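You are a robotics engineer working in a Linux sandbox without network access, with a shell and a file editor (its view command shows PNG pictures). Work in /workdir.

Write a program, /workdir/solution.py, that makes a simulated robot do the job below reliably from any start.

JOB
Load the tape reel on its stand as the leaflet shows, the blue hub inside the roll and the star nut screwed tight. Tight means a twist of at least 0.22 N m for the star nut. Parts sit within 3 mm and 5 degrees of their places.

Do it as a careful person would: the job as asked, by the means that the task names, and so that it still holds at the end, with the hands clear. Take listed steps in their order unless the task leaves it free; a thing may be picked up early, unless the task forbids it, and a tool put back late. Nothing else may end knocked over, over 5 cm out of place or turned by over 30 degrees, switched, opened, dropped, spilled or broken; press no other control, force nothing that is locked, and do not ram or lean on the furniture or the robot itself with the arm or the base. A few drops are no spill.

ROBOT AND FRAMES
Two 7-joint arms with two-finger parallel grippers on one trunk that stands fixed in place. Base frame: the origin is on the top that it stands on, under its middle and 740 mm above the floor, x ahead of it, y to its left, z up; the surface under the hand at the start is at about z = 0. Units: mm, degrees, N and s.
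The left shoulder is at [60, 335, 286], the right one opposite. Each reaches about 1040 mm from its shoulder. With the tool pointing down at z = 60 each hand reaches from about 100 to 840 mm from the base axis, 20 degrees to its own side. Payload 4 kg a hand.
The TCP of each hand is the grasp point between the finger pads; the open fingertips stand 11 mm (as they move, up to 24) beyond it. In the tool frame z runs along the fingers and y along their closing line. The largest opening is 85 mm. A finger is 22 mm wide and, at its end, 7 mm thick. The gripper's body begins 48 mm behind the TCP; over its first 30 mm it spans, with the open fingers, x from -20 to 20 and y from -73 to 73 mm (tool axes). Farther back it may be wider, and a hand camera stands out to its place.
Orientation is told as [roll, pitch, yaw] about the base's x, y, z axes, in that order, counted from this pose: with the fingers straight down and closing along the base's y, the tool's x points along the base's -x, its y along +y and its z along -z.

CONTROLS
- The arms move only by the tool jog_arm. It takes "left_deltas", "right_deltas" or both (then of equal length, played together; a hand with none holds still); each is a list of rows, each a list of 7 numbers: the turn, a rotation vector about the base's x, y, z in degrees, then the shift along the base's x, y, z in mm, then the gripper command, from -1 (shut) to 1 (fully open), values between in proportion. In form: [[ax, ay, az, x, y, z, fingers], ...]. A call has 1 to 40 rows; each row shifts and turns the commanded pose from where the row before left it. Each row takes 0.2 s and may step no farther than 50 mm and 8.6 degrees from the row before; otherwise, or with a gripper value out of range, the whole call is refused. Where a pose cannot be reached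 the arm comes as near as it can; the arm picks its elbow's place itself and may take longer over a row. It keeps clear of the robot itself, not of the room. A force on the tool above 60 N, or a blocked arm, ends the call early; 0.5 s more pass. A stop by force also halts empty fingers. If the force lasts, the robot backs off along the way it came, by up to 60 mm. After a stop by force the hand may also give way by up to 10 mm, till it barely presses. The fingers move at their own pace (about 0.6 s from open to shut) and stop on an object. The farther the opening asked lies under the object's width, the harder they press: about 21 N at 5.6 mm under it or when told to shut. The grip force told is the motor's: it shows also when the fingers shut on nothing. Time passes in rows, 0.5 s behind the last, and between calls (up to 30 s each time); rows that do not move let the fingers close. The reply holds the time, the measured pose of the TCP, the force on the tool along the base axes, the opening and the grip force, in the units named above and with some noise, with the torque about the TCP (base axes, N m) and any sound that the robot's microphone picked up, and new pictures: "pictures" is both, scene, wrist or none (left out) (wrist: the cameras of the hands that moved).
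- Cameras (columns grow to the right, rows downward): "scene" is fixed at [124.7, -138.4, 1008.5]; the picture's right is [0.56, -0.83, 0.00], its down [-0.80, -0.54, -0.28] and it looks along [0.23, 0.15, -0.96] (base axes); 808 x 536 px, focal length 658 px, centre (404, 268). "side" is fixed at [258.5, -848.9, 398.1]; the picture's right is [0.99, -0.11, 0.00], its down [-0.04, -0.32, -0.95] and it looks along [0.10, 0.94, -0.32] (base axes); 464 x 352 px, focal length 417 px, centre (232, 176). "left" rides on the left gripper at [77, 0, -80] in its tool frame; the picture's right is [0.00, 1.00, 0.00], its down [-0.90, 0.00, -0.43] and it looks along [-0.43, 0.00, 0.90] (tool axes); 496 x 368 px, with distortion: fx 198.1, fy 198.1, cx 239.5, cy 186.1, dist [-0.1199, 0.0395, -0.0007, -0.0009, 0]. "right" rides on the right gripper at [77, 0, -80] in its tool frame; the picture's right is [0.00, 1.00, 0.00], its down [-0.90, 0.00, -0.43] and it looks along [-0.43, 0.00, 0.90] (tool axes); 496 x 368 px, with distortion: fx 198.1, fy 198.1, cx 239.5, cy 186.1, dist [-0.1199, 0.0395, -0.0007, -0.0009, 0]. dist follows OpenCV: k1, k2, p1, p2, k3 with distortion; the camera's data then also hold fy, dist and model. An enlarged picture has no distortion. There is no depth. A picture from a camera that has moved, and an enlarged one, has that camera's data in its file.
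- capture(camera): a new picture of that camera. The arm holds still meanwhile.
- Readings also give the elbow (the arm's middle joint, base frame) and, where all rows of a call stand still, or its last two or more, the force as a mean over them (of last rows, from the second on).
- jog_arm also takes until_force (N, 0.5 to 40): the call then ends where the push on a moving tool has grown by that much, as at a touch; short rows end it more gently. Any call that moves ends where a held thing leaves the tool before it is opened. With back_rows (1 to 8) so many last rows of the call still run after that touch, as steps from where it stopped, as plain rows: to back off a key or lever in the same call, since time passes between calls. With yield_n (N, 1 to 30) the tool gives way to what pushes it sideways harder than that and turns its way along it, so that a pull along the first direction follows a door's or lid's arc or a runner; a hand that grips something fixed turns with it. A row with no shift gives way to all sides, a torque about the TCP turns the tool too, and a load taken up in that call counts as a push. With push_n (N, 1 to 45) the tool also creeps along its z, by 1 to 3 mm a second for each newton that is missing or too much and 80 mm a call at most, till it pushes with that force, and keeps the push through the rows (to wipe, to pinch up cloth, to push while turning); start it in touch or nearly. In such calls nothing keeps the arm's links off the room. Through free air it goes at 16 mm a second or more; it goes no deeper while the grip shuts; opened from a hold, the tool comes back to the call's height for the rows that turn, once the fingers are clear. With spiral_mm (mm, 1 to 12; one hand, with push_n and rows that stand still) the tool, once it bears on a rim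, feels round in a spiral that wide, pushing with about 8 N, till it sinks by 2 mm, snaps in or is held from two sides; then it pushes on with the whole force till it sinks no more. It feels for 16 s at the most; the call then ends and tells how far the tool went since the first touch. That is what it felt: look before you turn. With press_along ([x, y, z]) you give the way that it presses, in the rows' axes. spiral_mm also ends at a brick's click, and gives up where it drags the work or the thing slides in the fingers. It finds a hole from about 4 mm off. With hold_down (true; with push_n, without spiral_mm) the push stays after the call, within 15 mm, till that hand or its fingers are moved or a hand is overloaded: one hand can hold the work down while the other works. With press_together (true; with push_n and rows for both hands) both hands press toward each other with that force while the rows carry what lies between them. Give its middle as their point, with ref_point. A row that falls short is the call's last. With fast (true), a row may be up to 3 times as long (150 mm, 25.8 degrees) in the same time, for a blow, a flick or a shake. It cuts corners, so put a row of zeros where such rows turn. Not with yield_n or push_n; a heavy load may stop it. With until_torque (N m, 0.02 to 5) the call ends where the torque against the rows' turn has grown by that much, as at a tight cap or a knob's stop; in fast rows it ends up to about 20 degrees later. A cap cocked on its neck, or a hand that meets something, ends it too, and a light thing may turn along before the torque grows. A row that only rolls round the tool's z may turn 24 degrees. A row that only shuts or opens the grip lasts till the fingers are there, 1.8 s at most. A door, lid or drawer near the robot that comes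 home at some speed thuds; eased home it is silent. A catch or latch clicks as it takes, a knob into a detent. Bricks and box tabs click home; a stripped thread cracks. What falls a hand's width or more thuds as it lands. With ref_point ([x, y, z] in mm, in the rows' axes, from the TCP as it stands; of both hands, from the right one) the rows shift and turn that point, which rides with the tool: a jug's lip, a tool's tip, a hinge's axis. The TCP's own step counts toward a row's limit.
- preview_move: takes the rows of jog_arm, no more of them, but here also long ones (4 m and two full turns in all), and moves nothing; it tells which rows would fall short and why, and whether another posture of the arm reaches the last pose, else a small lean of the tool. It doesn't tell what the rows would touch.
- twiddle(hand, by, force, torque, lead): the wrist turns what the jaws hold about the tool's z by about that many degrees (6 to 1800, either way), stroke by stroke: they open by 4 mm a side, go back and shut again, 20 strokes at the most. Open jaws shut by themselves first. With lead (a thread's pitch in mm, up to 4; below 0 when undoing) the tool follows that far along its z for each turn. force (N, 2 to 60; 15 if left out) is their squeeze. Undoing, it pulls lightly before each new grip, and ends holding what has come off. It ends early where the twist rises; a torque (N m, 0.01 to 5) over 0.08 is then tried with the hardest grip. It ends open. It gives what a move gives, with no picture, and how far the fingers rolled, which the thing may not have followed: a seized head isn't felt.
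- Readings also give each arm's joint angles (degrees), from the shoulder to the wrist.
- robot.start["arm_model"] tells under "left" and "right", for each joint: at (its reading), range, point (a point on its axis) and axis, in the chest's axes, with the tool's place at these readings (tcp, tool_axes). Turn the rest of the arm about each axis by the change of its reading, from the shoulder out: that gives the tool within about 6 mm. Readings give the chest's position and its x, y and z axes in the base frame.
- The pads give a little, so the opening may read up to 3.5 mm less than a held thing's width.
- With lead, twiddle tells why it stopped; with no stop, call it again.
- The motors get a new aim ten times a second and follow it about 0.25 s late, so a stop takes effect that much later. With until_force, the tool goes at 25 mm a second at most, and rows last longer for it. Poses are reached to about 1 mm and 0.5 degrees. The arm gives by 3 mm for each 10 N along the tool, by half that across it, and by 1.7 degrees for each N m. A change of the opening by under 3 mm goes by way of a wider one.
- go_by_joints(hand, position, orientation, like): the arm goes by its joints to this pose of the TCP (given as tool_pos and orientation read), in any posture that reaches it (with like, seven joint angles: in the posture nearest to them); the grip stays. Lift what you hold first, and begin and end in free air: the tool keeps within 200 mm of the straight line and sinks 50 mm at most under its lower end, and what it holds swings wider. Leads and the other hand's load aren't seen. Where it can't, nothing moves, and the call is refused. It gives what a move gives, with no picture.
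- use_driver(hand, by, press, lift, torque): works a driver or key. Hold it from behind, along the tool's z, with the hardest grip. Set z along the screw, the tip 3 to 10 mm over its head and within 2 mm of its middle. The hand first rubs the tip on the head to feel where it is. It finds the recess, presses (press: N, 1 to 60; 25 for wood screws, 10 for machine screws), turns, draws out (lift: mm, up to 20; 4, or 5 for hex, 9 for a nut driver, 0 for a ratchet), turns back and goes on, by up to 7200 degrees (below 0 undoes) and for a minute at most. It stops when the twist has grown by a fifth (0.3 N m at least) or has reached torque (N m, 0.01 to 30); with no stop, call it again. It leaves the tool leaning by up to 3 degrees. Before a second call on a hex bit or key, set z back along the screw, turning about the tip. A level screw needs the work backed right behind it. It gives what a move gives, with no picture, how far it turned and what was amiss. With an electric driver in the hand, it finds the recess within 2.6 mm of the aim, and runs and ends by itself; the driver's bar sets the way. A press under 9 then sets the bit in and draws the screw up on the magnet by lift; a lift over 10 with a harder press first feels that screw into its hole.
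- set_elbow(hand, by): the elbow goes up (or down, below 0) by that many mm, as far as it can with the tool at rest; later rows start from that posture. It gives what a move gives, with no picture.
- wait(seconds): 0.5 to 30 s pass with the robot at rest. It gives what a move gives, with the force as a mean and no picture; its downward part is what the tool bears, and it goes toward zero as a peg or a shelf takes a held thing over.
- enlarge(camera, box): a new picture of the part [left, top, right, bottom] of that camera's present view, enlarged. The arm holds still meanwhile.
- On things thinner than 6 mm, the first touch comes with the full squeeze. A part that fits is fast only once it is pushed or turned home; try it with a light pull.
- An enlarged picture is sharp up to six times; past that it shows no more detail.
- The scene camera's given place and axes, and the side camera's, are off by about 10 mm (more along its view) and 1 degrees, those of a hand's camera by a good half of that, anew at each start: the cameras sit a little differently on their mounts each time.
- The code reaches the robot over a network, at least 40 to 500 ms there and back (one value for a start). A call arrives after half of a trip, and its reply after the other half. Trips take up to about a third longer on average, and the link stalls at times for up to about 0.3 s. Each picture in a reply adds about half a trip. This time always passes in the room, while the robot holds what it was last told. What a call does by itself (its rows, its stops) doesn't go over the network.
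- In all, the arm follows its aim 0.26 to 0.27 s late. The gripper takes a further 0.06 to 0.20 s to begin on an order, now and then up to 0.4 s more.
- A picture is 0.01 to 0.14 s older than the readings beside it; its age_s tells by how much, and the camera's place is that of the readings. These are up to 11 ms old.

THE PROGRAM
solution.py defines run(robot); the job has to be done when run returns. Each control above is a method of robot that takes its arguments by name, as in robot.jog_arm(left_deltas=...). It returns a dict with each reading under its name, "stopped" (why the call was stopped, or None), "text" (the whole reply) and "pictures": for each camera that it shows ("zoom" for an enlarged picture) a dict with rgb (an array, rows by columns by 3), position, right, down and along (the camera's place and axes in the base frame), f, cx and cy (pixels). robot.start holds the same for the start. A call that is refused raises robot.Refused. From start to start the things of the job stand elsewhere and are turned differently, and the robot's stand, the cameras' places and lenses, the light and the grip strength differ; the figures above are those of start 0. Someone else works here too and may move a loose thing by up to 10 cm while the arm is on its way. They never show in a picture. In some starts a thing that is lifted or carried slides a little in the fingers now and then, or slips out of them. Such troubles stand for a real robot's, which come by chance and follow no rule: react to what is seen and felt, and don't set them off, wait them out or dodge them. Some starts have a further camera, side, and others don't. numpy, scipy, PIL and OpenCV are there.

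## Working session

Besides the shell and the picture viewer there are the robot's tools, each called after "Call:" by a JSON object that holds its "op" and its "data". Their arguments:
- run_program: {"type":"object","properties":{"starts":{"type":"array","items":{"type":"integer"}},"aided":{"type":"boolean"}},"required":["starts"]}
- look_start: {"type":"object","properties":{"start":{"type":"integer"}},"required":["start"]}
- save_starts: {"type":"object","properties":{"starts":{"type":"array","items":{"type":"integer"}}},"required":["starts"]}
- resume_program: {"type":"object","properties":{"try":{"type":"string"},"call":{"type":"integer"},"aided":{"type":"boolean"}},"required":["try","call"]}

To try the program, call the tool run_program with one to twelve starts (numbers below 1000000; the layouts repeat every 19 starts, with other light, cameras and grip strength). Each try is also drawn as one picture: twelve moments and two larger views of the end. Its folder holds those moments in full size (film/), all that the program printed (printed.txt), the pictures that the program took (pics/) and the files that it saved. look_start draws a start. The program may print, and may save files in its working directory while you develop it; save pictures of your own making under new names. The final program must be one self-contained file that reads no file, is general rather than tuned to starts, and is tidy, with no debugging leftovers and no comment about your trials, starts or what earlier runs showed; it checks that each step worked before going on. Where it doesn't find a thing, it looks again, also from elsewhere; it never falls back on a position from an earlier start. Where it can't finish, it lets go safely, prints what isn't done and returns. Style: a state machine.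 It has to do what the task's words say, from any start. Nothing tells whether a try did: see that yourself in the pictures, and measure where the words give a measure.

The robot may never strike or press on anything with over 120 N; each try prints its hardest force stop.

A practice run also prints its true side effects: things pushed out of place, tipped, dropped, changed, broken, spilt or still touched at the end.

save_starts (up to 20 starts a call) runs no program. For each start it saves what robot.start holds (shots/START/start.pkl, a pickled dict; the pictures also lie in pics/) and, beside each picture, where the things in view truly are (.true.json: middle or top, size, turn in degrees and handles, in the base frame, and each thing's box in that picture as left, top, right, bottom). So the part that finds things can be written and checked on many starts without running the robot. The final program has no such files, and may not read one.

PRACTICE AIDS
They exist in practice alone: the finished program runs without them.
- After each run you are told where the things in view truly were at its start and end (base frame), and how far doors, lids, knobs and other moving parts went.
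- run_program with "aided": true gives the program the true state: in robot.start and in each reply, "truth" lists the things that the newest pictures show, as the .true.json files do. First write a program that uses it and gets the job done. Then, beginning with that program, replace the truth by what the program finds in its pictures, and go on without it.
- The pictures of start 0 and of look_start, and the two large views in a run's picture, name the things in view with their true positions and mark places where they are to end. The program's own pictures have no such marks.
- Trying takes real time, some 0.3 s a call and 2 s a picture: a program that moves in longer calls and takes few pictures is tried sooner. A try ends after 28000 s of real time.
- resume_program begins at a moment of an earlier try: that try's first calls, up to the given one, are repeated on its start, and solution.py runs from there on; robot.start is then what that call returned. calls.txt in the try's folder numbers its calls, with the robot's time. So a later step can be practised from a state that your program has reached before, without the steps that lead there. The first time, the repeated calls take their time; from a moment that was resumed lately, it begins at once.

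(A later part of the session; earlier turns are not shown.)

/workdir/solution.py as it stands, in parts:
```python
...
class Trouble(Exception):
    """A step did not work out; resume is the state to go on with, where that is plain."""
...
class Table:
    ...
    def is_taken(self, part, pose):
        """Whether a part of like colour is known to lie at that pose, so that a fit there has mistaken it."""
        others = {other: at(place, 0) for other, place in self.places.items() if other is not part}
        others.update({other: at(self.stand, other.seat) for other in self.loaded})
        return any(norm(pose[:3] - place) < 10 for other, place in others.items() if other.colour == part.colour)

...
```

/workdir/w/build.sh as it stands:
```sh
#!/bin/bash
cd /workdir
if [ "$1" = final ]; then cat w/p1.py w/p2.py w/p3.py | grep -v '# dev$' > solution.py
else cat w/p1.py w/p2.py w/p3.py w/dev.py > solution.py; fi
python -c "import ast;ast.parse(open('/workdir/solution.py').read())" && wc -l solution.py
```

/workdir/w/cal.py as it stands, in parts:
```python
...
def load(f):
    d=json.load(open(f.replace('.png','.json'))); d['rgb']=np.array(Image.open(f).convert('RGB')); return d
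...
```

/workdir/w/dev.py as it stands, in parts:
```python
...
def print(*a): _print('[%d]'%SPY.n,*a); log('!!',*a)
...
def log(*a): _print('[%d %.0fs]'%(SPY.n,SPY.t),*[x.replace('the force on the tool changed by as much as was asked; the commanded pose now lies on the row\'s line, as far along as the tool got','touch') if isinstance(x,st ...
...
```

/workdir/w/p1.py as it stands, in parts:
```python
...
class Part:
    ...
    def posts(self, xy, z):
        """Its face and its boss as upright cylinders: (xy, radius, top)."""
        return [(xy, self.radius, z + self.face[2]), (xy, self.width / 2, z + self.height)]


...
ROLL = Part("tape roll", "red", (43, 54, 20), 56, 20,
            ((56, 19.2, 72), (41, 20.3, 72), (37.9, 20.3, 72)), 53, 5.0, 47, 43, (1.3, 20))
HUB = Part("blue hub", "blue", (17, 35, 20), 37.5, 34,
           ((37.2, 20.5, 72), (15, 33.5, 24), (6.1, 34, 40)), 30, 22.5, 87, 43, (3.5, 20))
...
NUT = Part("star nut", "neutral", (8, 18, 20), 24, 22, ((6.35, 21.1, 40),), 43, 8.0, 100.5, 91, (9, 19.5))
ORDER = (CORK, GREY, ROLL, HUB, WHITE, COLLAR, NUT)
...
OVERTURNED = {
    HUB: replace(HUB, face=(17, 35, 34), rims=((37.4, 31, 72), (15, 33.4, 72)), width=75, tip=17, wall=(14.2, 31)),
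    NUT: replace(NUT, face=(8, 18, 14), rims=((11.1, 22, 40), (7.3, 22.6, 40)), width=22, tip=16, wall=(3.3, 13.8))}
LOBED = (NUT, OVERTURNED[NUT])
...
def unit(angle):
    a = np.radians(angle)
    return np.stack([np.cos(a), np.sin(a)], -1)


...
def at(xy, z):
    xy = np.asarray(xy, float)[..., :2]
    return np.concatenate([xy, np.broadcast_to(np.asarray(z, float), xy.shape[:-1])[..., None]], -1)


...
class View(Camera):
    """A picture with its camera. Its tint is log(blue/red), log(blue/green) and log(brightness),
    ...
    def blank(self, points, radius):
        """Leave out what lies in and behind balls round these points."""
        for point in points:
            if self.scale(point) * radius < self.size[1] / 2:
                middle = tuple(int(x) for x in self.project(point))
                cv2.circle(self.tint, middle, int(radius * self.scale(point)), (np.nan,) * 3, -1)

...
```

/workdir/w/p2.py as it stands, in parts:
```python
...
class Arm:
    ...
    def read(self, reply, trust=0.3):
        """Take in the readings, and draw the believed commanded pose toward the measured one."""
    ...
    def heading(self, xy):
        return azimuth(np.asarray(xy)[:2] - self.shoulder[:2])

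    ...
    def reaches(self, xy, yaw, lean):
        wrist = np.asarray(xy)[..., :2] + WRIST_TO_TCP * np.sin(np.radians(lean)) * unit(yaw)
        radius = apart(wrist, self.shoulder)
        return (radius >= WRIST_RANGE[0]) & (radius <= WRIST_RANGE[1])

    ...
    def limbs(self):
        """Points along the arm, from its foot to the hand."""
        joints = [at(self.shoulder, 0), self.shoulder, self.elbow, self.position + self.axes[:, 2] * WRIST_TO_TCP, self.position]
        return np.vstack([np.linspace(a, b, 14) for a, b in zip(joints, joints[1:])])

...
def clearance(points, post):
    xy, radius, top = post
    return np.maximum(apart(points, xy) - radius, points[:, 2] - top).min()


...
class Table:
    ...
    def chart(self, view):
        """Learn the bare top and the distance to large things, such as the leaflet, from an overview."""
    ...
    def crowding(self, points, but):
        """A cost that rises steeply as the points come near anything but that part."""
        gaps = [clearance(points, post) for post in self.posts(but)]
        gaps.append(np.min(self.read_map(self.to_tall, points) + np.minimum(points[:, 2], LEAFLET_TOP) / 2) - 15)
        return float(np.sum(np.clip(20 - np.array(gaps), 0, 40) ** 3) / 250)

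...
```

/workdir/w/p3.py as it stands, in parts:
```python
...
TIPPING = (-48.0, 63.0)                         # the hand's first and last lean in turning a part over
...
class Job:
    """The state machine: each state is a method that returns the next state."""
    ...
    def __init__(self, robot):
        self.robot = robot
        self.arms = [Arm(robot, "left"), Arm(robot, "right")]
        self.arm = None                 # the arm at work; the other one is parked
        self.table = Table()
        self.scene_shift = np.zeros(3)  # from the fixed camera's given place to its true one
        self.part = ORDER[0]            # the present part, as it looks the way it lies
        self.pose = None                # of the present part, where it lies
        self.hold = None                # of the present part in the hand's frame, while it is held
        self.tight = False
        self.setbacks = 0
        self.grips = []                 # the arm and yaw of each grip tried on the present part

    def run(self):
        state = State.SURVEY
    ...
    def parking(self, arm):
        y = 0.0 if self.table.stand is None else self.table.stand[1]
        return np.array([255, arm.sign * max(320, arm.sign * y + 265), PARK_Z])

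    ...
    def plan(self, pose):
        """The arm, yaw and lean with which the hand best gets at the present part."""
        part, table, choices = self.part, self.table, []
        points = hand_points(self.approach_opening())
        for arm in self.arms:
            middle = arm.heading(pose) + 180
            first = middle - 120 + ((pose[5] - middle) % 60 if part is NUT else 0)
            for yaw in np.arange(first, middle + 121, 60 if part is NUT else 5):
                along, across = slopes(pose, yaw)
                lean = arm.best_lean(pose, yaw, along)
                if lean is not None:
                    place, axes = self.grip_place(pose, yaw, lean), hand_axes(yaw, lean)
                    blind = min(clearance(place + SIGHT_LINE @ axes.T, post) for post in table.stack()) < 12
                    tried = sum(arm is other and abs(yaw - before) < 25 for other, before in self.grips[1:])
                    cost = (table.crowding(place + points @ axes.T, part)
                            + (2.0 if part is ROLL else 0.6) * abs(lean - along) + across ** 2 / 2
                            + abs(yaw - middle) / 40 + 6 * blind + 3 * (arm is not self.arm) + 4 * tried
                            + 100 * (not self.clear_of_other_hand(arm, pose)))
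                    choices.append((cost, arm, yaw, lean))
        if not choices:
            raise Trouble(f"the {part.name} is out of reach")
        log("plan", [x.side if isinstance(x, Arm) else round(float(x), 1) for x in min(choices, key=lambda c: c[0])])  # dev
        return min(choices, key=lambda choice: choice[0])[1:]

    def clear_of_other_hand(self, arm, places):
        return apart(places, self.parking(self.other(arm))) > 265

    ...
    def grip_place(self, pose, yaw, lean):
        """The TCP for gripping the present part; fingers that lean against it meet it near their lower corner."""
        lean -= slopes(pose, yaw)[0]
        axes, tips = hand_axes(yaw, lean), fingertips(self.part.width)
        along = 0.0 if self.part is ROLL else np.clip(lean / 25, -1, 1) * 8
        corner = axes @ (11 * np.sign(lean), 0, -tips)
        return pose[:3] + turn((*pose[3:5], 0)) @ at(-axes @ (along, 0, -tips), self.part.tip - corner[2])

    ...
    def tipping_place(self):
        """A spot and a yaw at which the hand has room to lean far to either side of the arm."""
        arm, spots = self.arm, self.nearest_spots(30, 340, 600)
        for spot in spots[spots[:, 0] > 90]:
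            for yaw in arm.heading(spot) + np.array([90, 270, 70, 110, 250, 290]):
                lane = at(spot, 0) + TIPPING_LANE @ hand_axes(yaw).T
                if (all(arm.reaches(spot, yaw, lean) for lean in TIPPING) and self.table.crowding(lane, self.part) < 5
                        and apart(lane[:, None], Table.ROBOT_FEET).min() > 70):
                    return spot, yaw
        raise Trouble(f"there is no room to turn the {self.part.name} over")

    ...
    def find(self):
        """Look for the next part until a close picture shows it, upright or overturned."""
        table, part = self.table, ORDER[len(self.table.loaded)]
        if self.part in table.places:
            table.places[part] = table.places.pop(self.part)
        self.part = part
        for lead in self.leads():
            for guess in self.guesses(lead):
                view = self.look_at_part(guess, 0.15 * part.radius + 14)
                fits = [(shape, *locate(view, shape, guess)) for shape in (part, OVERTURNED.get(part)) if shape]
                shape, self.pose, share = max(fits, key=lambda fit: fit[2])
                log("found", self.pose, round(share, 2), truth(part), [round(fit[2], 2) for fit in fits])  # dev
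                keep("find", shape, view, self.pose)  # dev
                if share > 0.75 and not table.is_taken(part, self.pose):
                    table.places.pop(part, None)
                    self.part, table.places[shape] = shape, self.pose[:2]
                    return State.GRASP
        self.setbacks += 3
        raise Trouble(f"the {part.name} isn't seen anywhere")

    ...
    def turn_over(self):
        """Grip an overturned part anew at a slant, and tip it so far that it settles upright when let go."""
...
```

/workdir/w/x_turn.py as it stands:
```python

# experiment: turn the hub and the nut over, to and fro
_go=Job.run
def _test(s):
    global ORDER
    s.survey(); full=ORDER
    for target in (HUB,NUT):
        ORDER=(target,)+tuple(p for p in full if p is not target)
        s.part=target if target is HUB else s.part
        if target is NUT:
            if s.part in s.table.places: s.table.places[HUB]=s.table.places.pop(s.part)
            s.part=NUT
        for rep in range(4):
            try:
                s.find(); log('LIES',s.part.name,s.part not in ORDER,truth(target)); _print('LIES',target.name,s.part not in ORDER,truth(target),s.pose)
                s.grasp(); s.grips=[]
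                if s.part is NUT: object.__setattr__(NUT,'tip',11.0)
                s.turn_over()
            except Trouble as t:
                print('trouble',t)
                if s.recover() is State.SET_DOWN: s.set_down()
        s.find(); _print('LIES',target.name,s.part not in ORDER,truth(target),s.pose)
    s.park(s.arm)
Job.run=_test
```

```bash
cd /workdir; python - <<'E'
s=open('w/p1.py').read()
s=s.replace("width=22, tip=16, wall=(3.3, 13.8))}","width=22, tip=14.5, wall=(3.3, 13.8))}")
open('w/p1.py','w').write(s)
s=open('w/p3.py').read()
s=s.replace("along = 0.0 if self.part is ROLL else np.clip(lean / 25, -1, 1) * 8","along = 0.0 if self.part is ROLL else np.interp(lean, (-48, -25, 25, 48), (-11, -8, 8, 11))")
old=s[s.index("                if (all(arm.reaches(spot, yaw, lean)"):s.index("                    return spot, yaw")]
s=s.replace(old,"                if all(arm.reaches(spot, yaw, lean) for lean in TIPPING) and self.table.crowding(lane, self.part) < 5:\n")
open('w/p3.py','w').write(s)
s=open('w/p2.py').read()
s=s.replace("""        gaps = [clearance(points, post) for post in self.posts(but)]
""","""        gaps = [clearance(points, post) for post in self.posts(but) + [(xy, 55, 300) for xy in self.ROBOT_FEET]]
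""")
open('w/p2.py','w').write(s)
s=open('w/x_turn.py').read()
s=s.replace("for target in (HUB,NUT):","for target in (NUT,):").replace("range(4)","range(8)")
s=s.replace("""        s.part=target if target is HUB else s.part
        if target is NUT:
            if s.part in s.table.places: s.table.places[HUB]=s.table.places.pop(s.part)
            s.part=NUT
""","        s.part=target\n")
open('w/x_turn.py','w').write(s)
E
w/build.sh; cat w/x_turn.py >> solution.py
```

```text
1551 solution.py
```

Call:
{"op": "run_program", "data": {"starts": [19,24,2], "aided": true}}

```text
start 19: the program ran to its end; ended at 340 s after 213 calls; force stops 0; side effects: none; picture: runs/027_start19/film.png
truly, at the start (base frame, mm): cork brake ring middle [434.0, 265.0, 5.0], turned 2.0 degrees; grey flange middle [141.0, 116.0, 8.0], turned 73.0 degrees; fresh tape roll middle [445.0, 114.0, 10.0], turned 163.0 degrees; blue core hub middle [428.0, -29.0, 17.0], turned -91.0 degrees; white flange middle [331.0, -289.0, 8.0], turned -20.0 degrees; thrust collar middle [220.0, -46.0, 6.0], turned 100.0 degrees; star nut middle [485.0, -113.0, 11.0], turned -89.0 degrees; leaflet middle [658.0, -108.0, 133.0], turned -87.0 degrees
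truly, at the end (base frame, mm): cork brake ring middle [434.0, 265.0, 5.0], turned 2.0 degrees; grey flange middle [141.0, 116.0, 8.0], turned 73.0 degrees; fresh tape roll middle [445.0, 114.0, 10.0], turned 163.0 degrees; blue core hub middle [428.0, -29.0, 17.0], turned -91.0 degrees; white flange middle [331.0, -289.0, 8.0], turned -20.0 degrees; thrust collar middle [220.0, -46.0, 6.0], turned 100.0 degrees; star nut middle [470.0, -120.0, 11.0], turned -93.0 degrees
LIES star nut False [([485.0, -113.0, 11.0], -89.0, 0)] [ 485.79 -112.63    0.      0.      0.     29.78]
[48] trouble there is no room to turn the star nut over
LIES star nut False [([470.0, -121.0, 11.0], -89.0, 0)] [ 469.95 -120.14    0.      0.      0.     28.96]
[69] trouble there is no room to turn the star nut over
LIES star nut False [([471.0, -119.0, 11.0], -90.0, 0)] [ 470.71 -118.69    0.      0.      0.     28.85]
[89] trouble there is no room to turn the star nut over
LIES star nut False [([470.0, -121.0, 11.0], -90.0, 0)] [ 470.28 -120.22    0.      0.      0.     28.31]
[111] trouble there is no room to turn the star nut over
LIES star nut False [([469.0, -121.0, 11.0], -91.0, 0)] [ 469.13 -120.19    0.      0.      0.     28.  ]
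[133] trouble there is no room to turn the star nut over
LIES star nut False [([470.0, -121.0, 11.0], -92.0, 0)] [ 470.3  -120.61    0.      0.      0.     26.58]
[154] trouble there is no room to turn the star nut over
LIES star nut False [([470.0, -121.0, 11.0], -92.0, 0)] [ 470.7  -120.15    0.      0.      0.     26.73]
[174] trouble there is no room to turn the star nut over
LIES star nut False [([470.0, -121.0, 11.0], -93.0, 0)] [ 470.1  -120.26    0.      0.      0.     25.56]
[198] trouble there is no room to turn the star nut over
LIES star nut False [([470.0, -120.0, 11.0], -93.0, 0)] [ 469.77 -119.23    0.      0.      0.     24.82]

start 24: the program ran to its end; ended at 347 s after 208 calls; force stops 0; side effects: none; picture: runs/027_start24/film.png
truly, at the start (base frame, mm): cork brake ring middle [421.0, 99.0, 5.0], turned -20.0 degrees; grey flange middle [241.0, -217.0, 8.0], turned 22.0 degrees; fresh tape roll middle [312.0, 98.0, 10.0], turned -174.0 degrees; blue core hub middle [529.0, -209.0, 17.0], turned 30.0 degrees; white flange middle [756.0, 171.0, 8.0], turned 175.0 degrees; thrust collar middle [568.0, -48.0, 6.0], turned -49.0 degrees; star nut middle [596.0, 49.0, 11.0], turned -105.0 degrees; leaflet middle [408.0, 313.0, 133.0], turned -5.0 degrees
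truly, at the end (base frame, mm): cork brake ring middle [421.0, 99.0, 5.0], turned -20.0 degrees; grey flange middle [241.0, -217.0, 8.0], turned 22.0 degrees; fresh tape roll middle [312.0, 98.0, 10.0], turned -174.0 degrees; blue core hub middle [529.0, -209.0, 17.0], turned 30.0 degrees; white flange middle [756.0, 171.0, 8.0], turned 175.0 degrees; thrust collar middle [568.0, -48.0, 6.0], turned -49.0 degrees; star nut middle [590.0, 48.0, 11.0], turned -110.0 degrees; leaflet middle [408.0, 313.0, 133.0], turned -5.0 degrees
LIES star nut False [([596.0, 49.0, 11.0], -105.0, 0)] [596.56  49.41   0.     0.     0.    14.81]
[50] trouble there is no room to turn the star nut over
LIES star nut False [([588.0, 49.0, 11.0], -105.0, 0)] [589.38  50.3    0.     0.     0.    13.99]
[71] trouble there is no room to turn the star nut over
LIES star nut False [([589.0, 49.0, 11.0], -106.0, 0)] [590.31  49.95   0.     0.     0.    13.49]
[91] trouble there is no room to turn the star nut over
LIES star nut False [([590.0, 49.0, 11.0], -107.0, 0)] [590.57  49.65   0.     0.     0.    12.22]
[112] trouble there is no room to turn the star nut over
LIES star nut False [([590.0, 49.0, 11.0], -107.0, 0)] [590.91  50.12   0.     0.     0.    11.88]
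[132] trouble there is no room to turn the star nut over
LIES star nut False [([590.0, 49.0, 11.0], -108.0, 0)] [590.57  50.08   0.     0.     0.    11.16]
[152] trouble there is no room to turn the star nut over
LIES star nut False [([590.0, 49.0, 11.0], -109.0, 0)] [591.53  50.55   0.     0.     0.    10.2 ]
[173] trouble there is no room to turn the star nut over
LIES star nut False [([590.0, 49.0, 11.0], -110.0, 0)] [590.72  50.35   0.     0.     0.     9.65]
[193] trouble there is no room to turn the star nut over
LIES star nut False [([590.0, 48.0, 11.0], -110.0, 0)] [591.1   49.13   0.     0.     0.     9.12]

start 2: the program ran to its end; ended at 515 s after 269 calls; force stops 0; side effects: none; picture: runs/027_start2/film.png
truly, at the start (base frame, mm): cork brake ring middle [311.0, -79.0, 5.0], turned -166.0 degrees; grey flange middle [165.0, -100.0, 8.0], turned 161.0 degrees; fresh tape roll middle [234.0, 86.0, 10.0], turned 157.0 degrees; blue core hub middle [694.0, 108.0, 17.0], turned 117.0 degrees; white flange middle [813.0, -134.0, 8.0], turned 177.0 degrees; thrust collar middle [634.0, -31.0, 6.0], turned -51.0 degrees; star nut middle [410.0, 76.0, 11.0], turned 49.0 degrees; leaflet middle [455.0, 311.0, 133.0], turned 5.0 degrees
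truly, at the end (base frame, mm): 
LIES star nut False [([410.0, 76.0, 11.0], 49.0, 0)] [409.96  76.5    0.     0.     0.   -11.19]
LIES star nut False [([383.0, -231.0, 11.0], 6.0, 180)] [ 369.69 -228.45  -12.92   10.49   38.86    3.17]
[79] trouble the star nut is no longer where it was
LIES star nut False [([383.0, -231.0, 11.0], 6.0, 180)] [ 384.75 -230.95   -7.62    0.2    -6.67    4.94]
[110] trouble the fingers didn't get the star nut
LIES star nut False [([391.0, -231.0, 11.0], 127.0, 180)] [ 392.8  -230.25   -6.6    -0.07   -7.59    6.3 ]
LIES star nut False [([396.0, -217.0, 11.0], -127.0, 0)] [ 396.52 -216.85    0.      0.      0.     -7.1 ]
LIES star nut False [([388.0, -225.0, 11.0], 75.0, 180)] [ 390.57 -224.56   -6.51   -0.36   -8.24   74.1 ]
[207] trouble the right arm was stopped: stopped in row 2 (right hand): the held thing left the tool; the commanded pose is now the measured one
LIES star nut False [([396.0, -233.0, 11.0], -169.0, 180)] [ 394.06 -232.95  -13.12    1.21   -3.91    9.98]
[238] trouble the fingers didn't get the star nut
LIES star nut False [([378.0, -221.0, 11.0], -70.0, 179)] [ 371.96 -218.55  -21.39    2.34   -9.93   48.24]
[255] trouble the fingers met something at the star nut
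LIES star nut False [([378.0, -221.0, 11.0], -70.0, 179)] [ 375.73 -219.77  -13.4     3.35   -1.57  107.08]
```

```bash
cd /workdir; grep -v "twiddle\|^left\|^right\|^chest" runs/027_start2/log.txt | cut -c1-200 | sed -n 8,120p; cat w/show.py
```

```text
[35 83s] plan [4.8, 'right', 300.0, 0.0]
[42 113s] found [409.96  76.5    0.     0.     0.   -11.19] 0.97 [([410.0, 76.0, 11.0], 49.0, 0)] [0.97, 0.53]
[42 113s] LIES star nut False [([410.0, 76.0, 11.0], 49.0, 0)]
[42 113s] plan [1.5, 'right', 288.8, 0.0]
[43 117s] elbow [ 322.2 -197.3  589.2]
[44 119s]    -> [ 262.3 -158.2  610.8]
[47 123s] again [409.78  76.64   0.     0.     0.   -11.62] 0.99 [([410.0, 76.0, 11.0], 49.0, 0)]
[52 130s] again [409.96  76.33   0.     0.     0.   -11.5 ] 0.99 [([410.0, 76.0, 11.0], 49.0, 0)]
[52 130s] grip [   0.26   -0.11  -30.37    0.      0.   -300.3 ] 43.9
[52 130s] tipping at [ 390. -230.] 307.33425042496253
[57 144s] stop stopped in row 7 (right hand): touch [ 389.89 -229.94   30.17] [1.1 0.  1.2] [ 0.    0.01 -0.03] 43.9
[63 153s] grip [ -19.21    0.03  -29.58    0.     48.   -307.33] 43.2
[66 164s] stop stopped in row 25 (right hand): touch [ 385.09 -222.84   26.17] [-0.2  0.8  0.8] [0.01 0.01 0.  ] 43.2
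[67 164s] tipped [ 385.09 -222.84   26.17] 63.0 43.2 [([370.0, -203.0, 25.0], 26.0, 111)]
[70 172s] plan [0.4, 'right', 180.0, 0.0]
[73 177s] found [ 383.78 -230.79    0.      0.      0.     -3.94] 0.6 [([383.0, -231.0, 11.0], 6.0, 180)] [0.6]
[75 177s] found [ 369.69 -228.45  -12.92   10.49   38.86    3.17] 0.8 [([383.0, -231.0, 11.0], 6.0, 180)] [0.8]
[75 177s] LIES star nut False [([383.0, -231.0, 11.0], 6.0, 180)]
[75 177s] plan [69.2, 'right', 183.2, -38.0]
[79 188s] again [ 354.1  -232.37  -15.34    5.48   38.83   57.53] 0.61 [([383.0, -231.0, 11.0], 6.0, 180)]
[79 188s] !! trouble the star nut is no longer where it was
[84 195s] now [([383.0, -231.0, 11.0], 6.0, 180)]
[84 195s] plan [0.5, 'right', 180.0, 0.0]
[87 198s] found [ 383.76 -230.89    0.      0.      0.      9.48] 0.61 [([383.0, -231.0, 11.0], 6.0, 180)] [0.61]
[89 198s] found [ 384.75 -230.95   -7.62    0.2    -6.67    4.94] 0.88 [([383.0, -231.0, 11.0], 6.0, 180)] [0.88]
[89 198s] LIES star nut False [([383.0, -231.0, 11.0], 6.0, 180)]
[89 198s] plan [0.8, 'right', 184.9, 6.0]
[93 208s] again [ 383.68 -230.77   -6.87    0.73   -3.46    4.85] 0.81 [([383.0, -231.0, 11.0], 6.0, 180)]
[98 214s] again [ 380.83 -231.4    -8.64   -1.4     6.16    5.63] 0.8 [([383.0, -232.0, 11.0], 5.0, 180)]
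[98 214s] grip [   4.48   -0.06  -35.34    0.    -12.26 -179.31] 43.0
[98 214s] tipping at [ 390. -230.] 307.33425042496253
[110 236s] !! trouble the fingers didn't get the star nut
[115 242s] now [([391.0, -231.0, 11.0], 127.0, 180)]
[115 242s] plan [0.4, 'right', 180.0, 0.0]
[118 248s] found [ 391.55 -230.22    0.      0.      0.     -3.3 ] 0.59 [([391.0, -231.0, 11.0], 127.0, 180)] [0.59]
[120 248s] found [ 392.8  -230.25   -6.6    -0.07   -7.59    6.3 ] 0.87 [([391.0, -231.0, 11.0], 127.0, 180)] [0.87]
[120 248s] LIES star nut False [([391.0, -231.0, 11.0], 127.0, 180)]
[120 248s] plan [1.0, 'right', 186.3, 8.0]
[124 258s] again [ 388.12 -230.59  -11.46    0.15   -3.98    6.49] 0.86 [([391.0, -231.0, 11.0], 127.0, 180)]
[129 264s] again [ 386.88 -230.1   -11.61    0.99   -3.68    5.96] 0.8 [([391.0, -231.0, 11.0], 127.0, 180)]
[129 264s] grip [   3.34   -0.57  -34.96    0.     -4.23 -180.34] 43.4
[129 264s] tipping at [ 390. -230.] 307.33425042496253
[142 286s] grip [ -18.89    0.33  -29.52    0.     48.   -307.33] 42.8
[145 298s] stop stopped in row 29 (right hand): touch [ 384.59 -221.64   20.27] [ 0.2  1.3 -0.8] [ 0.02 -0.01 -0.02] 42.8
[146 298s] tipped [ 384.59 -221.64   20.27] 63.0 42.8 [([372.0, -205.0, 28.0], -153.0, 69)]
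[149 306s] plan [0.4, 'right', 180.0, 0.0]
[152 312s] found [ 396.52 -216.85    0.      0.      0.     -7.1 ] 0.99 [([396.0, -217.0, 11.0], -127.0, 0)] [0.99]
[152 312s] LIES star nut False [([396.0, -217.0, 11.0], -127.0, 0)]
[152 312s] plan [0.7, 'right', 172.9, 0.0]
[156 319s] again [ 396.58 -216.66    0.      0.      0.     -6.99] 1.0 [([396.0, -217.0, 11.0], -127.0, 0)]
[161 326s] again [ 396.59 -216.6     0.      0.      0.     -7.02] 1.0 [([396.0, -217.0, 11.0], -127.0, 0)]
[161 326s] grip [   0.14   -0.32  -32.97    0.      0.   -179.92] 43.6
[161 326s] tipping at [ 390. -230.] 307.33425042496253
[166 337s] stop stopped in row 8 (right hand): touch [ 389.49 -229.74   33.17] [0.5 1.2 0.7] [ 0.02 -0.04  0.  ] 43.6
[173 346s] grip [ -19.08   -0.37  -29.88    0.     48.   -307.33] 43.2
[176 358s] stop stopped in row 26 (right hand): touch [ 384.49 -222.44   26.47] [-0.3  0.4  1.6] [0.02 0.05 0.  ] 43.2
[177 358s] tipped [ 384.49 -222.44   26.47] 63.2 43.2 [([369.0, -203.0, 25.0], 49.0, 111)]
[180 366s] plan [0.4, 'right', 180.0, 0.0]
[183 371s] found [ 388.99 -224.82    0.      0.      0.      2.95] 0.62 [([388.0, -225.0, 11.0], 75.0, 180)] [0.62]
[185 371s] found [ 390.57 -224.56   -6.51   -0.36   -8.24   74.1 ] 0.87 [([388.0, -225.0, 11.0], 75.0, 180)] [0.87]
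[185 371s] LIES star nut False [([388.0, -225.0, 11.0], 75.0, 180)]
[185 371s] plan [2.9, 'right', 194.1, 8.0]
[189 382s] again [ 385.59 -224.94  -11.05    1.59   -4.98   73.73] 0.8 [([388.0, -225.0, 11.0], 75.0, 180)]
[194 389s] again [ 384.13 -224.81  -11.68    1.47   -3.57   73.55] 0.81 [([388.0, -225.0, 11.0], 75.0, 180)]
[194 389s] grip [   3.37   -0.64  -35.33    0.     -4.18 -120.55] 43.7
[194 389s] tipping at [ 390. -230.] 307.33425042496253
[206 411s] grip [ -19.22   -0.39  -29.3     0.     48.   -307.33] 43.2
[207 413s] stop stopped in row 2 (right hand): the held thing left the tool; the commanded pose is now the measured one [ 385.19 -222.54   73.57] [ 0.3 -1.3 -1. ] [ 0.01 -0.02 -0.02] 0.0
[207 413s] !! trouble the right arm was stopped: stopped in row 2 (right hand): the held thing left the tool; the commanded pose is now the measured one
[207 413s] LOST at [ 390.14 -229.9    39.67] 0.0
[212 418s] now [([396.0, -233.0, 11.0], -169.0, 180)]
[212 418s] plan [0.4, 'right', 180.0, 0.0]
[215 424s] found [ 400.37 -233.83    0.      0.      0.      9.35] 0.65 [([396.0, -233.0, 11.0], -169.0, 180)] [0.65]
[217 424s] found [ 394.06 -232.95  -13.12    1.21   -3.91    9.98] 0.85 [([396.0, -233.0, 11.0], -169.0, 180)] [0.85]
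[217 424s] LIES star nut False [([396.0, -233.0, 11.0], -169.0, 180)]
[217 424s] plan [0.3, 'right', 190.0, 4.0]
[221 435s] again [ 391.43 -234.15  -13.47    0.63   -3.68   10.39] 0.86 [([396.0, -233.0, 11.0], -169.0, 180)]
[226 441s] again [ 391.39 -232.78  -12.68   -0.27   -6.19   11.92] 0.91 [([397.0, -233.0, 11.0], -170.0, 179)]
[226 441s] grip [   1.26   -1.12  -35.66    0.      2.05 -178.06] 42.6
[226 441s] tipping at [ 390. -230.] 307.33425042496253
[238 462s] !! trouble the fingers didn't get the star nut
[243 468s] now [([378.0, -221.0, 11.0], -70.0, 179)]
[243 468s] plan [0.4, 'right', 180.0, 0.0]
[246 474s] found [ 382.74 -221.04    0.      0.      0.     49.47] 0.61 [([378.0, -221.0, 11.0], -70.0, 179)] [0.61]
[248 474s] found [ 371.96 -218.55  -21.39    2.34   -9.93   48.24] 0.78 [([378.0, -221.0, 11.0], -70.0, 179)] [0.78]
[248 474s] LIES star nut False [([378.0, -221.0, 11.0], -70.0, 179)]
[248 474s] plan [10.4, 'right', 168.2, 10.0]
[252 486s] again [ 374.25 -218.62  -14.68    2.9    -9.56   48.65] 0.79 [([378.0, -221.0, 11.0], -70.0, 179)]
[255 491s] stop stopped in row 3 (right hand): touch [ 369.59 -219.04   20.67] [-0.3  0.2 -0.1] [ 0.01 -0.01  0.02] 60.5
[255 491s] !! trouble the fingers met something at the star nut
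[260 496s] now [([378.0, -221.0, 11.0], -70.0, 179)]
[260 496s] plan [0.5, 'right', 180.0, 0.0]
[263 499s] found [ 378.69 -219.57    0.      0.      0.      2.45] 0.58 [([378.0, -221.0, 11.0], -70.0, 179)] [0.58]
[265 499s] found [ 375.73 -219.77  -13.4     3.35   -1.57  107.08] 0.87 [([378.0, -221.0, 11.0], -70.0, 179)] [0.87]
import sys,pickle
exec(open('/workdir/w/p1.py').read())
from PIL import Image
PN={p.name:p for p in ORDER}
def tile(q,size=(496,368)):
    p=PN[q['part']]; p=OVERTURNED[p] if q.get('over') else p; v=View(q['pic'],q['mount'],q['gap'])
    v.posts=q.get('posts',())
    if q['hand']: v=v.from_hand()
    im=cv2.resize(q['pic']['rgb'],None,fx=2,fy=2,interpolation=cv2.INTER_CUBIC)
    L,_=outline(p,q['pose'],v.position); P=placed(L,q['pose'])
    for x,s in zip(v.project(P),v.shows(P)): cv2.circle(im,tuple(int(round(a*16)) for a in (x+.5)*2-.5),28,(255,255,0) if s else (255,0,255),-1,cv2.LINE_AA,4)
    im=cv2.resize(im,size,interpolation=cv2.INTER_AREA)
    cv2.putText(im,'%s %d %s'%(q['tag'],q['n'],q['part']),(4,16),0,.55,(255,255,255),2); return im
def montage(ims,fn='/workdir/w/t.png',cols=4):
    ims=ims+[np.zeros_like(ims[0])]*(-len(ims)%cols)
    Image.fromarray(np.vstack([np.hstack(ims[j:j+cols]) for j in range(0,len(ims),cols)])).save(fn)
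if __name__=='__main__':
    K=pickle.load(open(f'/workdir/runs/{sys.argv[1]}/kept.pkl','rb'))
    sel=sys.argv[2:]
    K=[q for q in K if q['tag']!='calib' and (not sel or any(s==q['tag'] or s==str(q['n']) or s in q['part'] for s in sel))]
    montage([tile(q) for q in K[:20]])
```

```bash
cd /workdir; python - <<'E'
s=open('w/x_turn.py').read()
s=s.replace("""                if s.part is NUT: object.__setattr__(NUT,'tip',11.0)
                s.turn_over()
""","""                _gp=Job.grip_place
                if s.part is NUT: Job.grip_place=lambda j,p,y,l: _gp(j,p,y,l)+(0,0,3.0*(l<-20))
                try: s.turn_over()
                finally: Job.grip_place=_gp
""").replace("range(8)","range(10)")
open('w/x_turn.py','w').write(s)
s=open('w/p3.py').read()
s=s.replace("if share > 0.75 and not table.is_taken(part, self.pose):","if share > 0.75 and self.pose[2] > -4 and not table.is_taken(part, self.pose):")
open('w/p3.py','w').write(s)
E
w/build.sh; cat w/x_turn.py >> solution.py
```

```text
1551 solution.py
```

Call:
{"op": "run_program", "data": {"starts": [2,21,40], "aided": true}}

```text
start 2: the program ran to its end; ended at 691 s after 347 calls; force stops 0; side effects: none; picture: runs/028_start2/film.png
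truly, at the start (base frame, mm): cork brake ring middle [311.0, -79.0, 5.0], turned -166.0 degrees; grey flange middle [165.0, -100.0, 8.0], turned 161.0 degrees; fresh tape roll middle [234.0, 86.0, 10.0], turned 157.0 degrees; blue core hub middle [694.0, 108.0, 17.0], turned 117.0 degrees; white flange middle [813.0, -134.0, 8.0], turned 177.0 degrees; thrust collar middle [634.0, -31.0, 6.0], turned -51.0 degrees; star nut middle [410.0, 76.0, 11.0], turned 49.0 degrees; leaflet middle [455.0, 311.0, 133.0], turned 5.0 degrees
truly, at the end (base frame, mm): cork brake ring middle [311.0, -79.0, 5.0], turned -166.0 degrees; grey flange middle [165.0, -100.0, 8.0], turned 161.0 degrees; fresh tape roll middle [234.0, 86.0, 10.0], turned 157.0 degrees; blue core hub middle [694.0, 108.0, 17.0], turned 117.0 degrees; white flange middle [813.0, -134.0, 8.0], turned 177.0 degrees; thrust collar middle [634.0, -31.0, 6.0], turned -51.0 degrees; star nut middle [448.0, -216.0, 11.0], turned -178.0 degrees; leaflet middle [455.0, 311.0, 133.0], turned 5.0 degrees
LIES star nut False [([410.0, 76.0, 11.0], 49.0, 0)] [410.16  76.56   0.     0.     0.   -12.46]
LIES star nut True [([386.0, -234.0, 11.0], 1.0, 180)] [ 386.03 -232.99    0.      0.      0.     -0.74]
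LIES star nut False [([382.0, -202.0, 11.0], 2.0, 0)] [ 383.63 -200.92    0.      0.      0.     -0.19]
LIES star nut True [([380.0, -217.0, 11.0], -57.0, 180)] [ 381.31 -215.96    0.      0.      0.      1.  ]
LIES star nut False [([379.0, -216.0, 11.0], 114.0, 0)] [ 380.1  -215.14    0.      0.      0.     52.35]
LIES star nut True [([386.0, -232.0, 11.0], -173.0, 180)] [ 386.2  -231.76    0.      0.      0.      5.45]
LIES star nut False [([391.0, -212.0, 11.0], 162.0, 0)] [ 391.56 -211.45    0.      0.      0.     39.8 ]
[248] trouble the right arm was stopped: stopped in row 8 (right hand): the held thing left the tool; the commanded pose is now the measured one
LIES star nut True [([309.0, -250.0, 11.0], -36.0, 180)] [ 309.66 -249.82    0.      0.      0.     22.49]
LIES star nut False [([392.0, -219.0, 11.0], -69.0, 0)] [ 392.69 -217.93    0.      0.      0.     49.22]
[314] trouble the right arm was stopped: stopped in row 6 (right hand): the held thing left the tool; the commanded pose is now the measured one
LIES star nut False [([425.0, -213.0, 11.0], 99.0, 0)] [ 425.47 -213.46    0.      0.      0.     36.8 ]
[335] trouble the right arm was stopped: stopped in row 16 (right hand): the held thing left the tool; the commanded pose is now the measured one
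LIES star nut False [([448.0, -216.0, 11.0], -178.0, 0)] [ 448.67 -216.3     0.      0.      0.      0.28]

start 21: the program ran to its end; ended at 511 s after 245 calls; force stops 0; side effects: none; picture: runs/028_start21/film.png
truly, at the start (base frame, mm): cork brake ring middle [311.0, -79.0, 5.0], turned -166.0 degrees; grey flange middle [165.0, -100.0, 8.0], turned 161.0 degrees; fresh tape roll middle [234.0, 86.0, 10.0], turned 157.0 degrees; blue core hub middle [694.0, 107.0, 17.0], turned 117.0 degrees; white flange middle [813.0, -134.0, 8.0], turned 177.0 degrees; thrust collar middle [634.0, -31.0, 6.0], turned -51.0 degrees; star nut middle [410.0, 76.0, 11.0], turned 49.0 degrees; leaflet middle [455.0, 311.0, 133.0], turned 5.0 degrees
truly, at the end (base frame, mm): cork brake ring middle [311.0, -79.0, 5.0], turned -166.0 degrees; grey flange middle [165.0, -100.0, 8.0], turned 161.0 degrees; fresh tape roll middle [234.0, 86.0, 10.0], turned 157.0 degrees; blue core hub middle [694.0, 107.0, 17.0], turned 117.0 degrees; white flange middle [813.0, -134.0, 8.0], turned 177.0 degrees; thrust collar middle [634.0, -31.0, 6.0], turned -51.0 degrees; star nut middle [501.0, 99.0, 11.0], turned 45.0 degrees; leaflet middle [455.0, 311.0, 133.0], turned 5.0 degrees
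LIES star nut False [([410.0, 76.0, 11.0], 49.0, 0)] [408.75  75.49   0.     0.     0.    48.79]
[47] trouble the star nut is no longer where it was
LIES star nut False [([462.0, 81.0, 11.0], 45.0, 0)] [460.66  81.07   0.     0.     0.    44.99]
[66] trouble there is no room to turn the star nut over
LIES star nut False [([502.0, 100.0, 11.0], 45.0, 0)] [501.37 100.3    0.     0.     0.    44.9 ]
[87] trouble there is no room to turn the star nut over
LIES star nut False [([501.0, 100.0, 11.0], 45.0, 0)] [499.55  99.99   0.     0.     0.    44.83]
[107] trouble there is no room to turn the star nut over
LIES star nut False [([501.0, 101.0, 11.0], 45.0, 0)] [500.37 100.64   0.     0.     0.    44.37]
[128] trouble there is no room to turn the star nut over
LIES star nut False [([501.0, 100.0, 11.0], 45.0, 0)] [500.09  99.73   0.     0.     0.    44.79]
[148] trouble there is no room to turn the star nut over
LIES star nut False [([500.0, 99.0, 11.0], 45.0, 0)] [499.66  98.93   0.     0.     0.    44.51]
[169] trouble there is no room to turn the star nut over
LIES star nut False [([500.0, 100.0, 11.0], 45.0, 0)] [499.65  99.73   0.     0.     0.    44.36]
[189] trouble there is no room to turn the star nut over
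LIES star nut False [([501.0, 100.0, 11.0], 45.0, 0)] [499.79 100.29   0.     0.     0.    44.42]
[210] trouble there is no room to turn the star nut over
LIES star nut False [([500.0, 99.0, 11.0], 44.0, 0)] [498.96  99.45   0.     0.     0.    44.24]
[230] trouble there is no room to turn the star nut over
LIES star nut False [([501.0, 99.0, 11.0], 45.0, 0)] [500.29  99.62   0.     0.     0.    44.36]

start 40: the program ran to its end; ended at 650 s after 343 calls; force stops 0; side effects: none; picture: runs/028_start40/film.png
truly, at the start (base frame, mm): cork brake ring middle [311.0, -79.0, 5.0], turned -166.0 degrees; grey flange middle [165.0, -100.0, 8.0], turned 161.0 degrees; fresh tape roll middle [234.0, 86.0, 10.0], turned 157.0 degrees; blue core hub middle [694.0, 108.0, 17.0], turned 117.0 degrees; white flange middle [813.0, -134.0, 8.0], turned 177.0 degrees; thrust collar middle [634.0, -31.0, 6.0], turned -51.0 degrees; star nut middle [410.0, 76.0, 11.0], turned 49.0 degrees; leaflet middle [455.0, 311.0, 133.0], turned 5.0 degrees
truly, at the end (base frame, mm): cork brake ring middle [311.0, -79.0, 5.0], turned -166.0 degrees; grey flange middle [165.0, -100.0, 8.0], turned 161.0 degrees; fresh tape roll middle [234.0, 86.0, 10.0], turned 157.0 degrees; blue core hub middle [694.0, 108.0, 17.0], turned 117.0 degrees; white flange middle [813.0, -134.0, 8.0], turned 177.0 degrees; thrust collar middle [634.0, -31.0, 6.0], turned -51.0 degrees; star nut middle [621.0, -213.0, 11.0], turned 122.0 degrees; leaflet middle [455.0, 311.0, 133.0], turned 5.0 degrees
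LIES star nut False [([410.0, 76.0, 11.0], 49.0, 0)] [411.12  75.65   0.     0.     0.    50.65]
LIES star nut True [([624.0, -227.0, 11.0], 174.0, 180)] [ 625.89 -226.27    0.      0.      0.     -4.3 ]
LIES star nut False [([623.0, -238.0, 11.0], -30.0, 0)] [ 624.53 -237.66    0.      0.      0.     32.62]
LIES star nut True [([627.0, -228.0, 11.0], -164.0, 180)] [ 628.89 -227.88    0.      0.      0.     17.86]
LIES star nut False [([650.0, -238.0, 11.0], -115.0, 0)] [ 651.22 -238.46    0.      0.      0.      6.47]
LIES star nut True [([617.0, -226.0, 11.0], -111.0, 180)] [ 618.35 -225.62    0.      0.      0.     10.59]
[203] trouble the star nut is no longer where it was
LIES star nut True [([661.0, -274.0, 11.0], -115.0, 180)] [ 662.31 -274.05    0.      0.      0.      6.57]
LIES star nut False [([622.0, -252.0, 11.0], -55.0, 0)] [ 624.22 -252.1     0.      0.      0.      6.89]
LIES star nut True [([621.0, -225.0, 11.0], -173.0, 180)] [ 622.19 -225.      0.      0.      0.      8.83]
LIES star nut False [([622.0, -254.0, 11.0], 10.0, 0)] [ 624.35 -253.9     0.      0.      0.     12.51]
LIES star nut True [([621.0, -213.0, 11.0], 122.0, 180)] [ 622.53 -212.57    0.      0.      0.      3.83]
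```

```bash
cd /workdir; ls runs/023_start34/pics | head -20; ls runs | grep "^02[23]" | tr '\n' ' '; grep "calibrated\|places" runs/023_start34/log.txt | cut -c1-250; cat runs/023_start34/pics/*scene*.json | head -40
```

```text
000_left.json
000_left.png
000_right.json
000_right.png
000_scene.json
000_scene.png
000_side.json
000_side.png
007_scene.json
007_scene.png
008_left.json
008_left.png
009_right.json
009_right.png
013_zoom.json
013_zoom.png
016_zoom.json
016_zoom.png
018_zoom.json
018_zoom.png
022_start22 022_start23 022_start24 022_start25 022_start26 022_start27 022_start28 022_start29 022_start30 022_start31 022_start32 022_start33 023_start34 023_start35 023_start36 023_start37 023_start38 023_start39 023_start40 023_start41 023_start42 023_start43 023_start47 023_start49 [19 54s] calibrated right [ 2.71 -0.21 -0.97  0.11  0.9  -0.28] [459.47 -18.44   0.75] 0.12 [-0.53 -0.22  0.37] [0.09 0.16 0.17]
[35 94s] calibrated left [-6.22  3.79  0.64 -0.16 -1.1   0.36] [459.43 -18.44  -0.05] 0.08 [-0.58 -0.31  0.33] [0.09 0.11 0.16]
[35 94s] places {'grey f': [186, -132], 'white ': [789, -63], 'tape r': [210, 83], 'blue h': [612, 0], 'cork r': [449, -150], 'star n': [691, 141], 'thrust': [405, 131]}
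[35 94s] places {'grey f': [186, -132], 'white ': [789, -63], 'tape r': [210, 83], 'blue h': [612, 0], 'cork r': [449, -150], 'star n': [691, 141], 'thrust': [405, 131]}
[35 94s] places {'grey f': [186, -132], 'white ': [789, -63], 'tape r': [210, 83], 'blue h': [612, 0], 'cork r': [449, -150], 'star n': [691, 141], 'thrust': [405, 131]}
{"position": [719.7, -282.0, 1031.9], "right": [0.7675, 0.6411, 0.0], "down": [0.6128, -0.7336, -0.2937], "along": [-0.1883, 0.2254, -0.9559], "f": 505.7, "cx": 404.0, "cy": 268.0, "age_s": 0.09}{"position": [719.7, -282.0, 1031.9], "right": [0.7675, 0.6411, 0.0], "down": [0.6128, -0.7336, -0.2937], "along": [-0.1883, 0.2254, -0.9559], "f": 505.7, "cx": 404.0, "cy": 268.0, "age_s": 0.098}
```

```bash
cd /workdir; cat > w/lanes.py <<'E'
import sys,glob,json,re,types
from PIL import Image
src=open('w/p1.py').read()+open('w/p2.py').read()+open('w/p3.py').read()
exec('\n'.join(l for l in src.split('\n') if not l.endswith('# dev')))
class R:
    start={f'{s}_{k}':v for s in('left','right') for k,v in dict(tool_pos=[300,0,300],contact_force=[0,0,0],ft_torque=[0,0,0],orientation=[0,0,0],finger_gap=85,elbow=[0,0,0]).items()}
seen=set()
for d in sorted(glob.glob('runs/02[236]_start*')):
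    k=int(d.split('start')[1])%19
    if k in seen: continue
    seen.add(k)
    L=open(d+'/log.txt').read()
    st=np.array([float(x) for x in re.findall(r'calibrated left \[.*?\] \[(.*?)\]',L)[-1].split()])
    pl=eval(re.findall(r'places (\{.*\})',L)[-1])
    f=sorted(glob.glob(d+'/pics/*_scene.png'))[1]
    pic=json.load(open(f[:-3]+'json')); pic['rgb']=np.array(Image.open(f).convert('RGB'))
    j=Job(R); t=j.table; t.stand=st; v=View(pic)
    for a in j.arms:
        p=j.parking(a); a.position=p; a.elbow=np.array([-58,a.sign*346,688.]); v.blank(a.limbs(),62)
    t.chart(v); out=[]
    for part in (HUB,NUT):
        t.loaded=list(ORDER[:ORDER.index(part)]); t.places={p:np.array(pl[p.name[:6]],float) for p in ORDER if p not in t.loaded and p is not part and p.name[:6] in pl}
        j.part=OVERTURNED[part]; j.hold=np.zeros(6)
        for a in j.arms:
            j.arm=a; n=0
            for ang in (0,90,180,270):
                a.position=at(st[:2]+130*unit(ang),40); a.yaw=a.heading(a.position)+180
                try: j.tipping_place(); n+=1
                except Trouble: pass
            out.append(n)
    print(k,st.round(),out,flush=True)
E
time python w/lanes.py
```

```text
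3 [331.  90.  90.] [4, 4, 4, 4]
4 [332.  91.  91.] [0, 4, 4, 4]
5 [461. -17.   1.] [4, 4, 4, 4]
6 [460. -19.   1.] [4, 4, 0, 4]
7 [332.  90.  90.] [4, 4, 4, 4]
8 [332.  91.  90.] [4, 4, 4, 4]
9 [283. 139.  91.] [4, 0, 4, 4]
10 [540.  17.  -0.] [4, 4, 4, 4]
11 [333.  90.  89.] [4, 4, 4, 4]
12 [459. -17.   2.] [4, 4, 4, 4]
13 [332.  89.  91.] [4, 4, 4, 4]
14 [332. 189.  90.] [4, 4, 4, 4]
15 [459. -18.  -0.] [4, 4, 4, 4]
16 [460. -17.   1.] [4, 4, 4, 4]
17 [461. -18.   0.] [4, 4, 0, 4]
18 [540.  19.   0.] [4, 0, 4, 4]
0 [ 333. -109.   89.] [4, 4, 4, 4]
1 [332. 191.  90.] [4, 4, 4, 4]
2 [461. -18.  -0.] [0, 4, 0, 4]
real	1m26.680s
user	1m26.451s
sys	0m0.317s
```

```bash
cd /workdir; grep -h "sound" runs/02[236]_*/log.txt | sed 's/\[[0-9]* [0-9]*s\]//' | sort | uniq -c | sort -rn | head; for s in 0 1 2 3; do grep "twiddle\|twist" runs/026_start$s/log.txt | tail -3 | cut -c1-330; done
```

```text
      3     sound thud
[430 835s] twiddle None [ 332.04 -109.09  121.36] -120 64.4 120.0 2 [([332.0, -110.0, 101.0], -119.0, 0)]
[432 853s] twiddle the twist at the wrist rose to the torque asked for [ 331.54 -109.09  121.36] -24 64.7 11.0 2 [([332.0, -110.0, 101.0], -144.0, 0)]
[434 856s] twist [ 0.04 -0.04 -0.03] stopped in row 4 (left hand): the torque grew by the amount asked; the commanded pose is now the measured one 43.8 156.4
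[365 710s] twiddle None [331.54 190.42 121.22] -120 63.8 120.0 2 [([332.0, 190.0, 101.0], 3.0, 0)]
[368 729s] twiddle the twist at the wrist rose to the torque asked for [331.74 190.62 121.72] -19 64.5 17.0 2 [([332.0, 190.0, 101.0], -17.0, 0)]
[370 732s] twist [-0.01  0.04 -0.07] stopped in row 3 (right hand): the torque grew by the amount asked; the commanded pose is now the measured one 43.6 284.3
[358 773s] twiddle None [460.23 -17.22 122.  ] -120 64.4 120.0 2 [([460.0, -18.0, 101.0], -160.0, 0)]
[360 791s] twiddle the twist at the wrist rose to the torque asked for [460.03 -17.02 121.1 ] -21 64.0 16.0 2 [([460.0, -18.0, 101.0], 178.0, 0)]
[362 794s] twist [-0.01  0.02 -0.09] stopped in row 3 (left hand): the torque grew by the amount asked; the commanded pose is now the measured one 43.2 178.4
[313 652s] twiddle None [331.7   90.48 120.65] -120 64.6 120.0 2 [([332.0, 90.0, 101.0], 18.0, 0)]
[315 669s] twiddle the twist at the wrist rose to the torque asked for [331.4   90.48 122.75] -19 64.6 1.0 2 [([332.0, 90.0, 101.0], -1.0, 0)]
[317 672s] twist [-0.06 -0.03  0.  ] stopped in row 3 (left hand): the torque grew by the amount asked; the commanded pose is now the measured one 42.6 178.9
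```

```bash
cd /workdir; python - <<'E'
s=open('w/p3.py').read()
s=s.replace("""        self.grips = []                 # the arm and yaw of each grip tried on the present part
""","""        self.grips = []                 # the arm and yaw of each grip tried on the present part
        self.cramped = None             # the arm that last found no room to turn a part over
""")
s=s.replace("""                            + 100 * (not self.clear_of_other_hand(arm, pose)))""","""                            + 50 * (arm is self.cramped and part not in ORDER)
                            + 100 * (not self.clear_of_other_hand(arm, pose)))""")
s=s.replace("""        raise Trouble(f"there is no room to turn the {self.part.name} over")""","""        self.cramped = arm
        raise Trouble(f"the {arm.side} arm has no room to turn the {self.part.name} over")""")
open('w/p3.py','w').write(s)
E
w/build.sh final; awk 'length>120{print FILENAME":"FNR": "length}' solution.py; python - <<'E'
import ast,re,collections
src=open('/workdir/solution.py').read(); t=ast.parse(src)
names=collections.Counter(re.findall(r'[A-Za-z_]\w*',src))
defs=set()
for n in ast.walk(t):
    if isinstance(n,(ast.FunctionDef,ast.ClassDef)): defs.add(n.name)
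    if isinstance(n,ast.Name) and isinstance(n.ctx,ast.Store): defs.add(n.id)
    if isinstance(n,ast.Attribute) and isinstance(n.ctx,ast.Store): defs.add(n.attr)
    if isinstance(n,ast.arg): defs.add(n.arg)
print([d for d in defs if names[d]<2])
# unused locals
for f in ast.walk(t):
    if isinstance(f,ast.FunctionDef):
        st={n.id for n in ast.walk(f) if isinstance(n,ast.Name) and isinstance(n.ctx,ast.Store)}|{a.arg for a in f.args.args}
        ld={n.id for n in ast.walk(f) if isinstance(n,ast.Name) and isinstance(n.ctx,ast.Load)}
        u=st-ld-{'_','self'}
        if u: print(f.name,u)
# attributes stored, never loaded
st={n.attr for n in ast.walk(t) if isinstance(n,ast.Attribute) and isinstance(n.ctx,ast.Store)}
ld={n.attr for n in ast.walk(t) if isinstance(n,ast.Attribute) and isinstance(n.ctx,ast.Load)}
print(st-ld)
E
```

```text
1463 solution.py
solution.py:247: 129
solution.py:590: 129
solution.py:990: 125
solution.py:1015: 122
solution.py:1327: 121
solution.py:1399: 128
['carry', 'recover', 'screw', 'finish', 'find', 'turn_over', 'survey', 'grasp', 'verify', 'set_down']
screw {'reply'}
{'torque', 'resume'}
```

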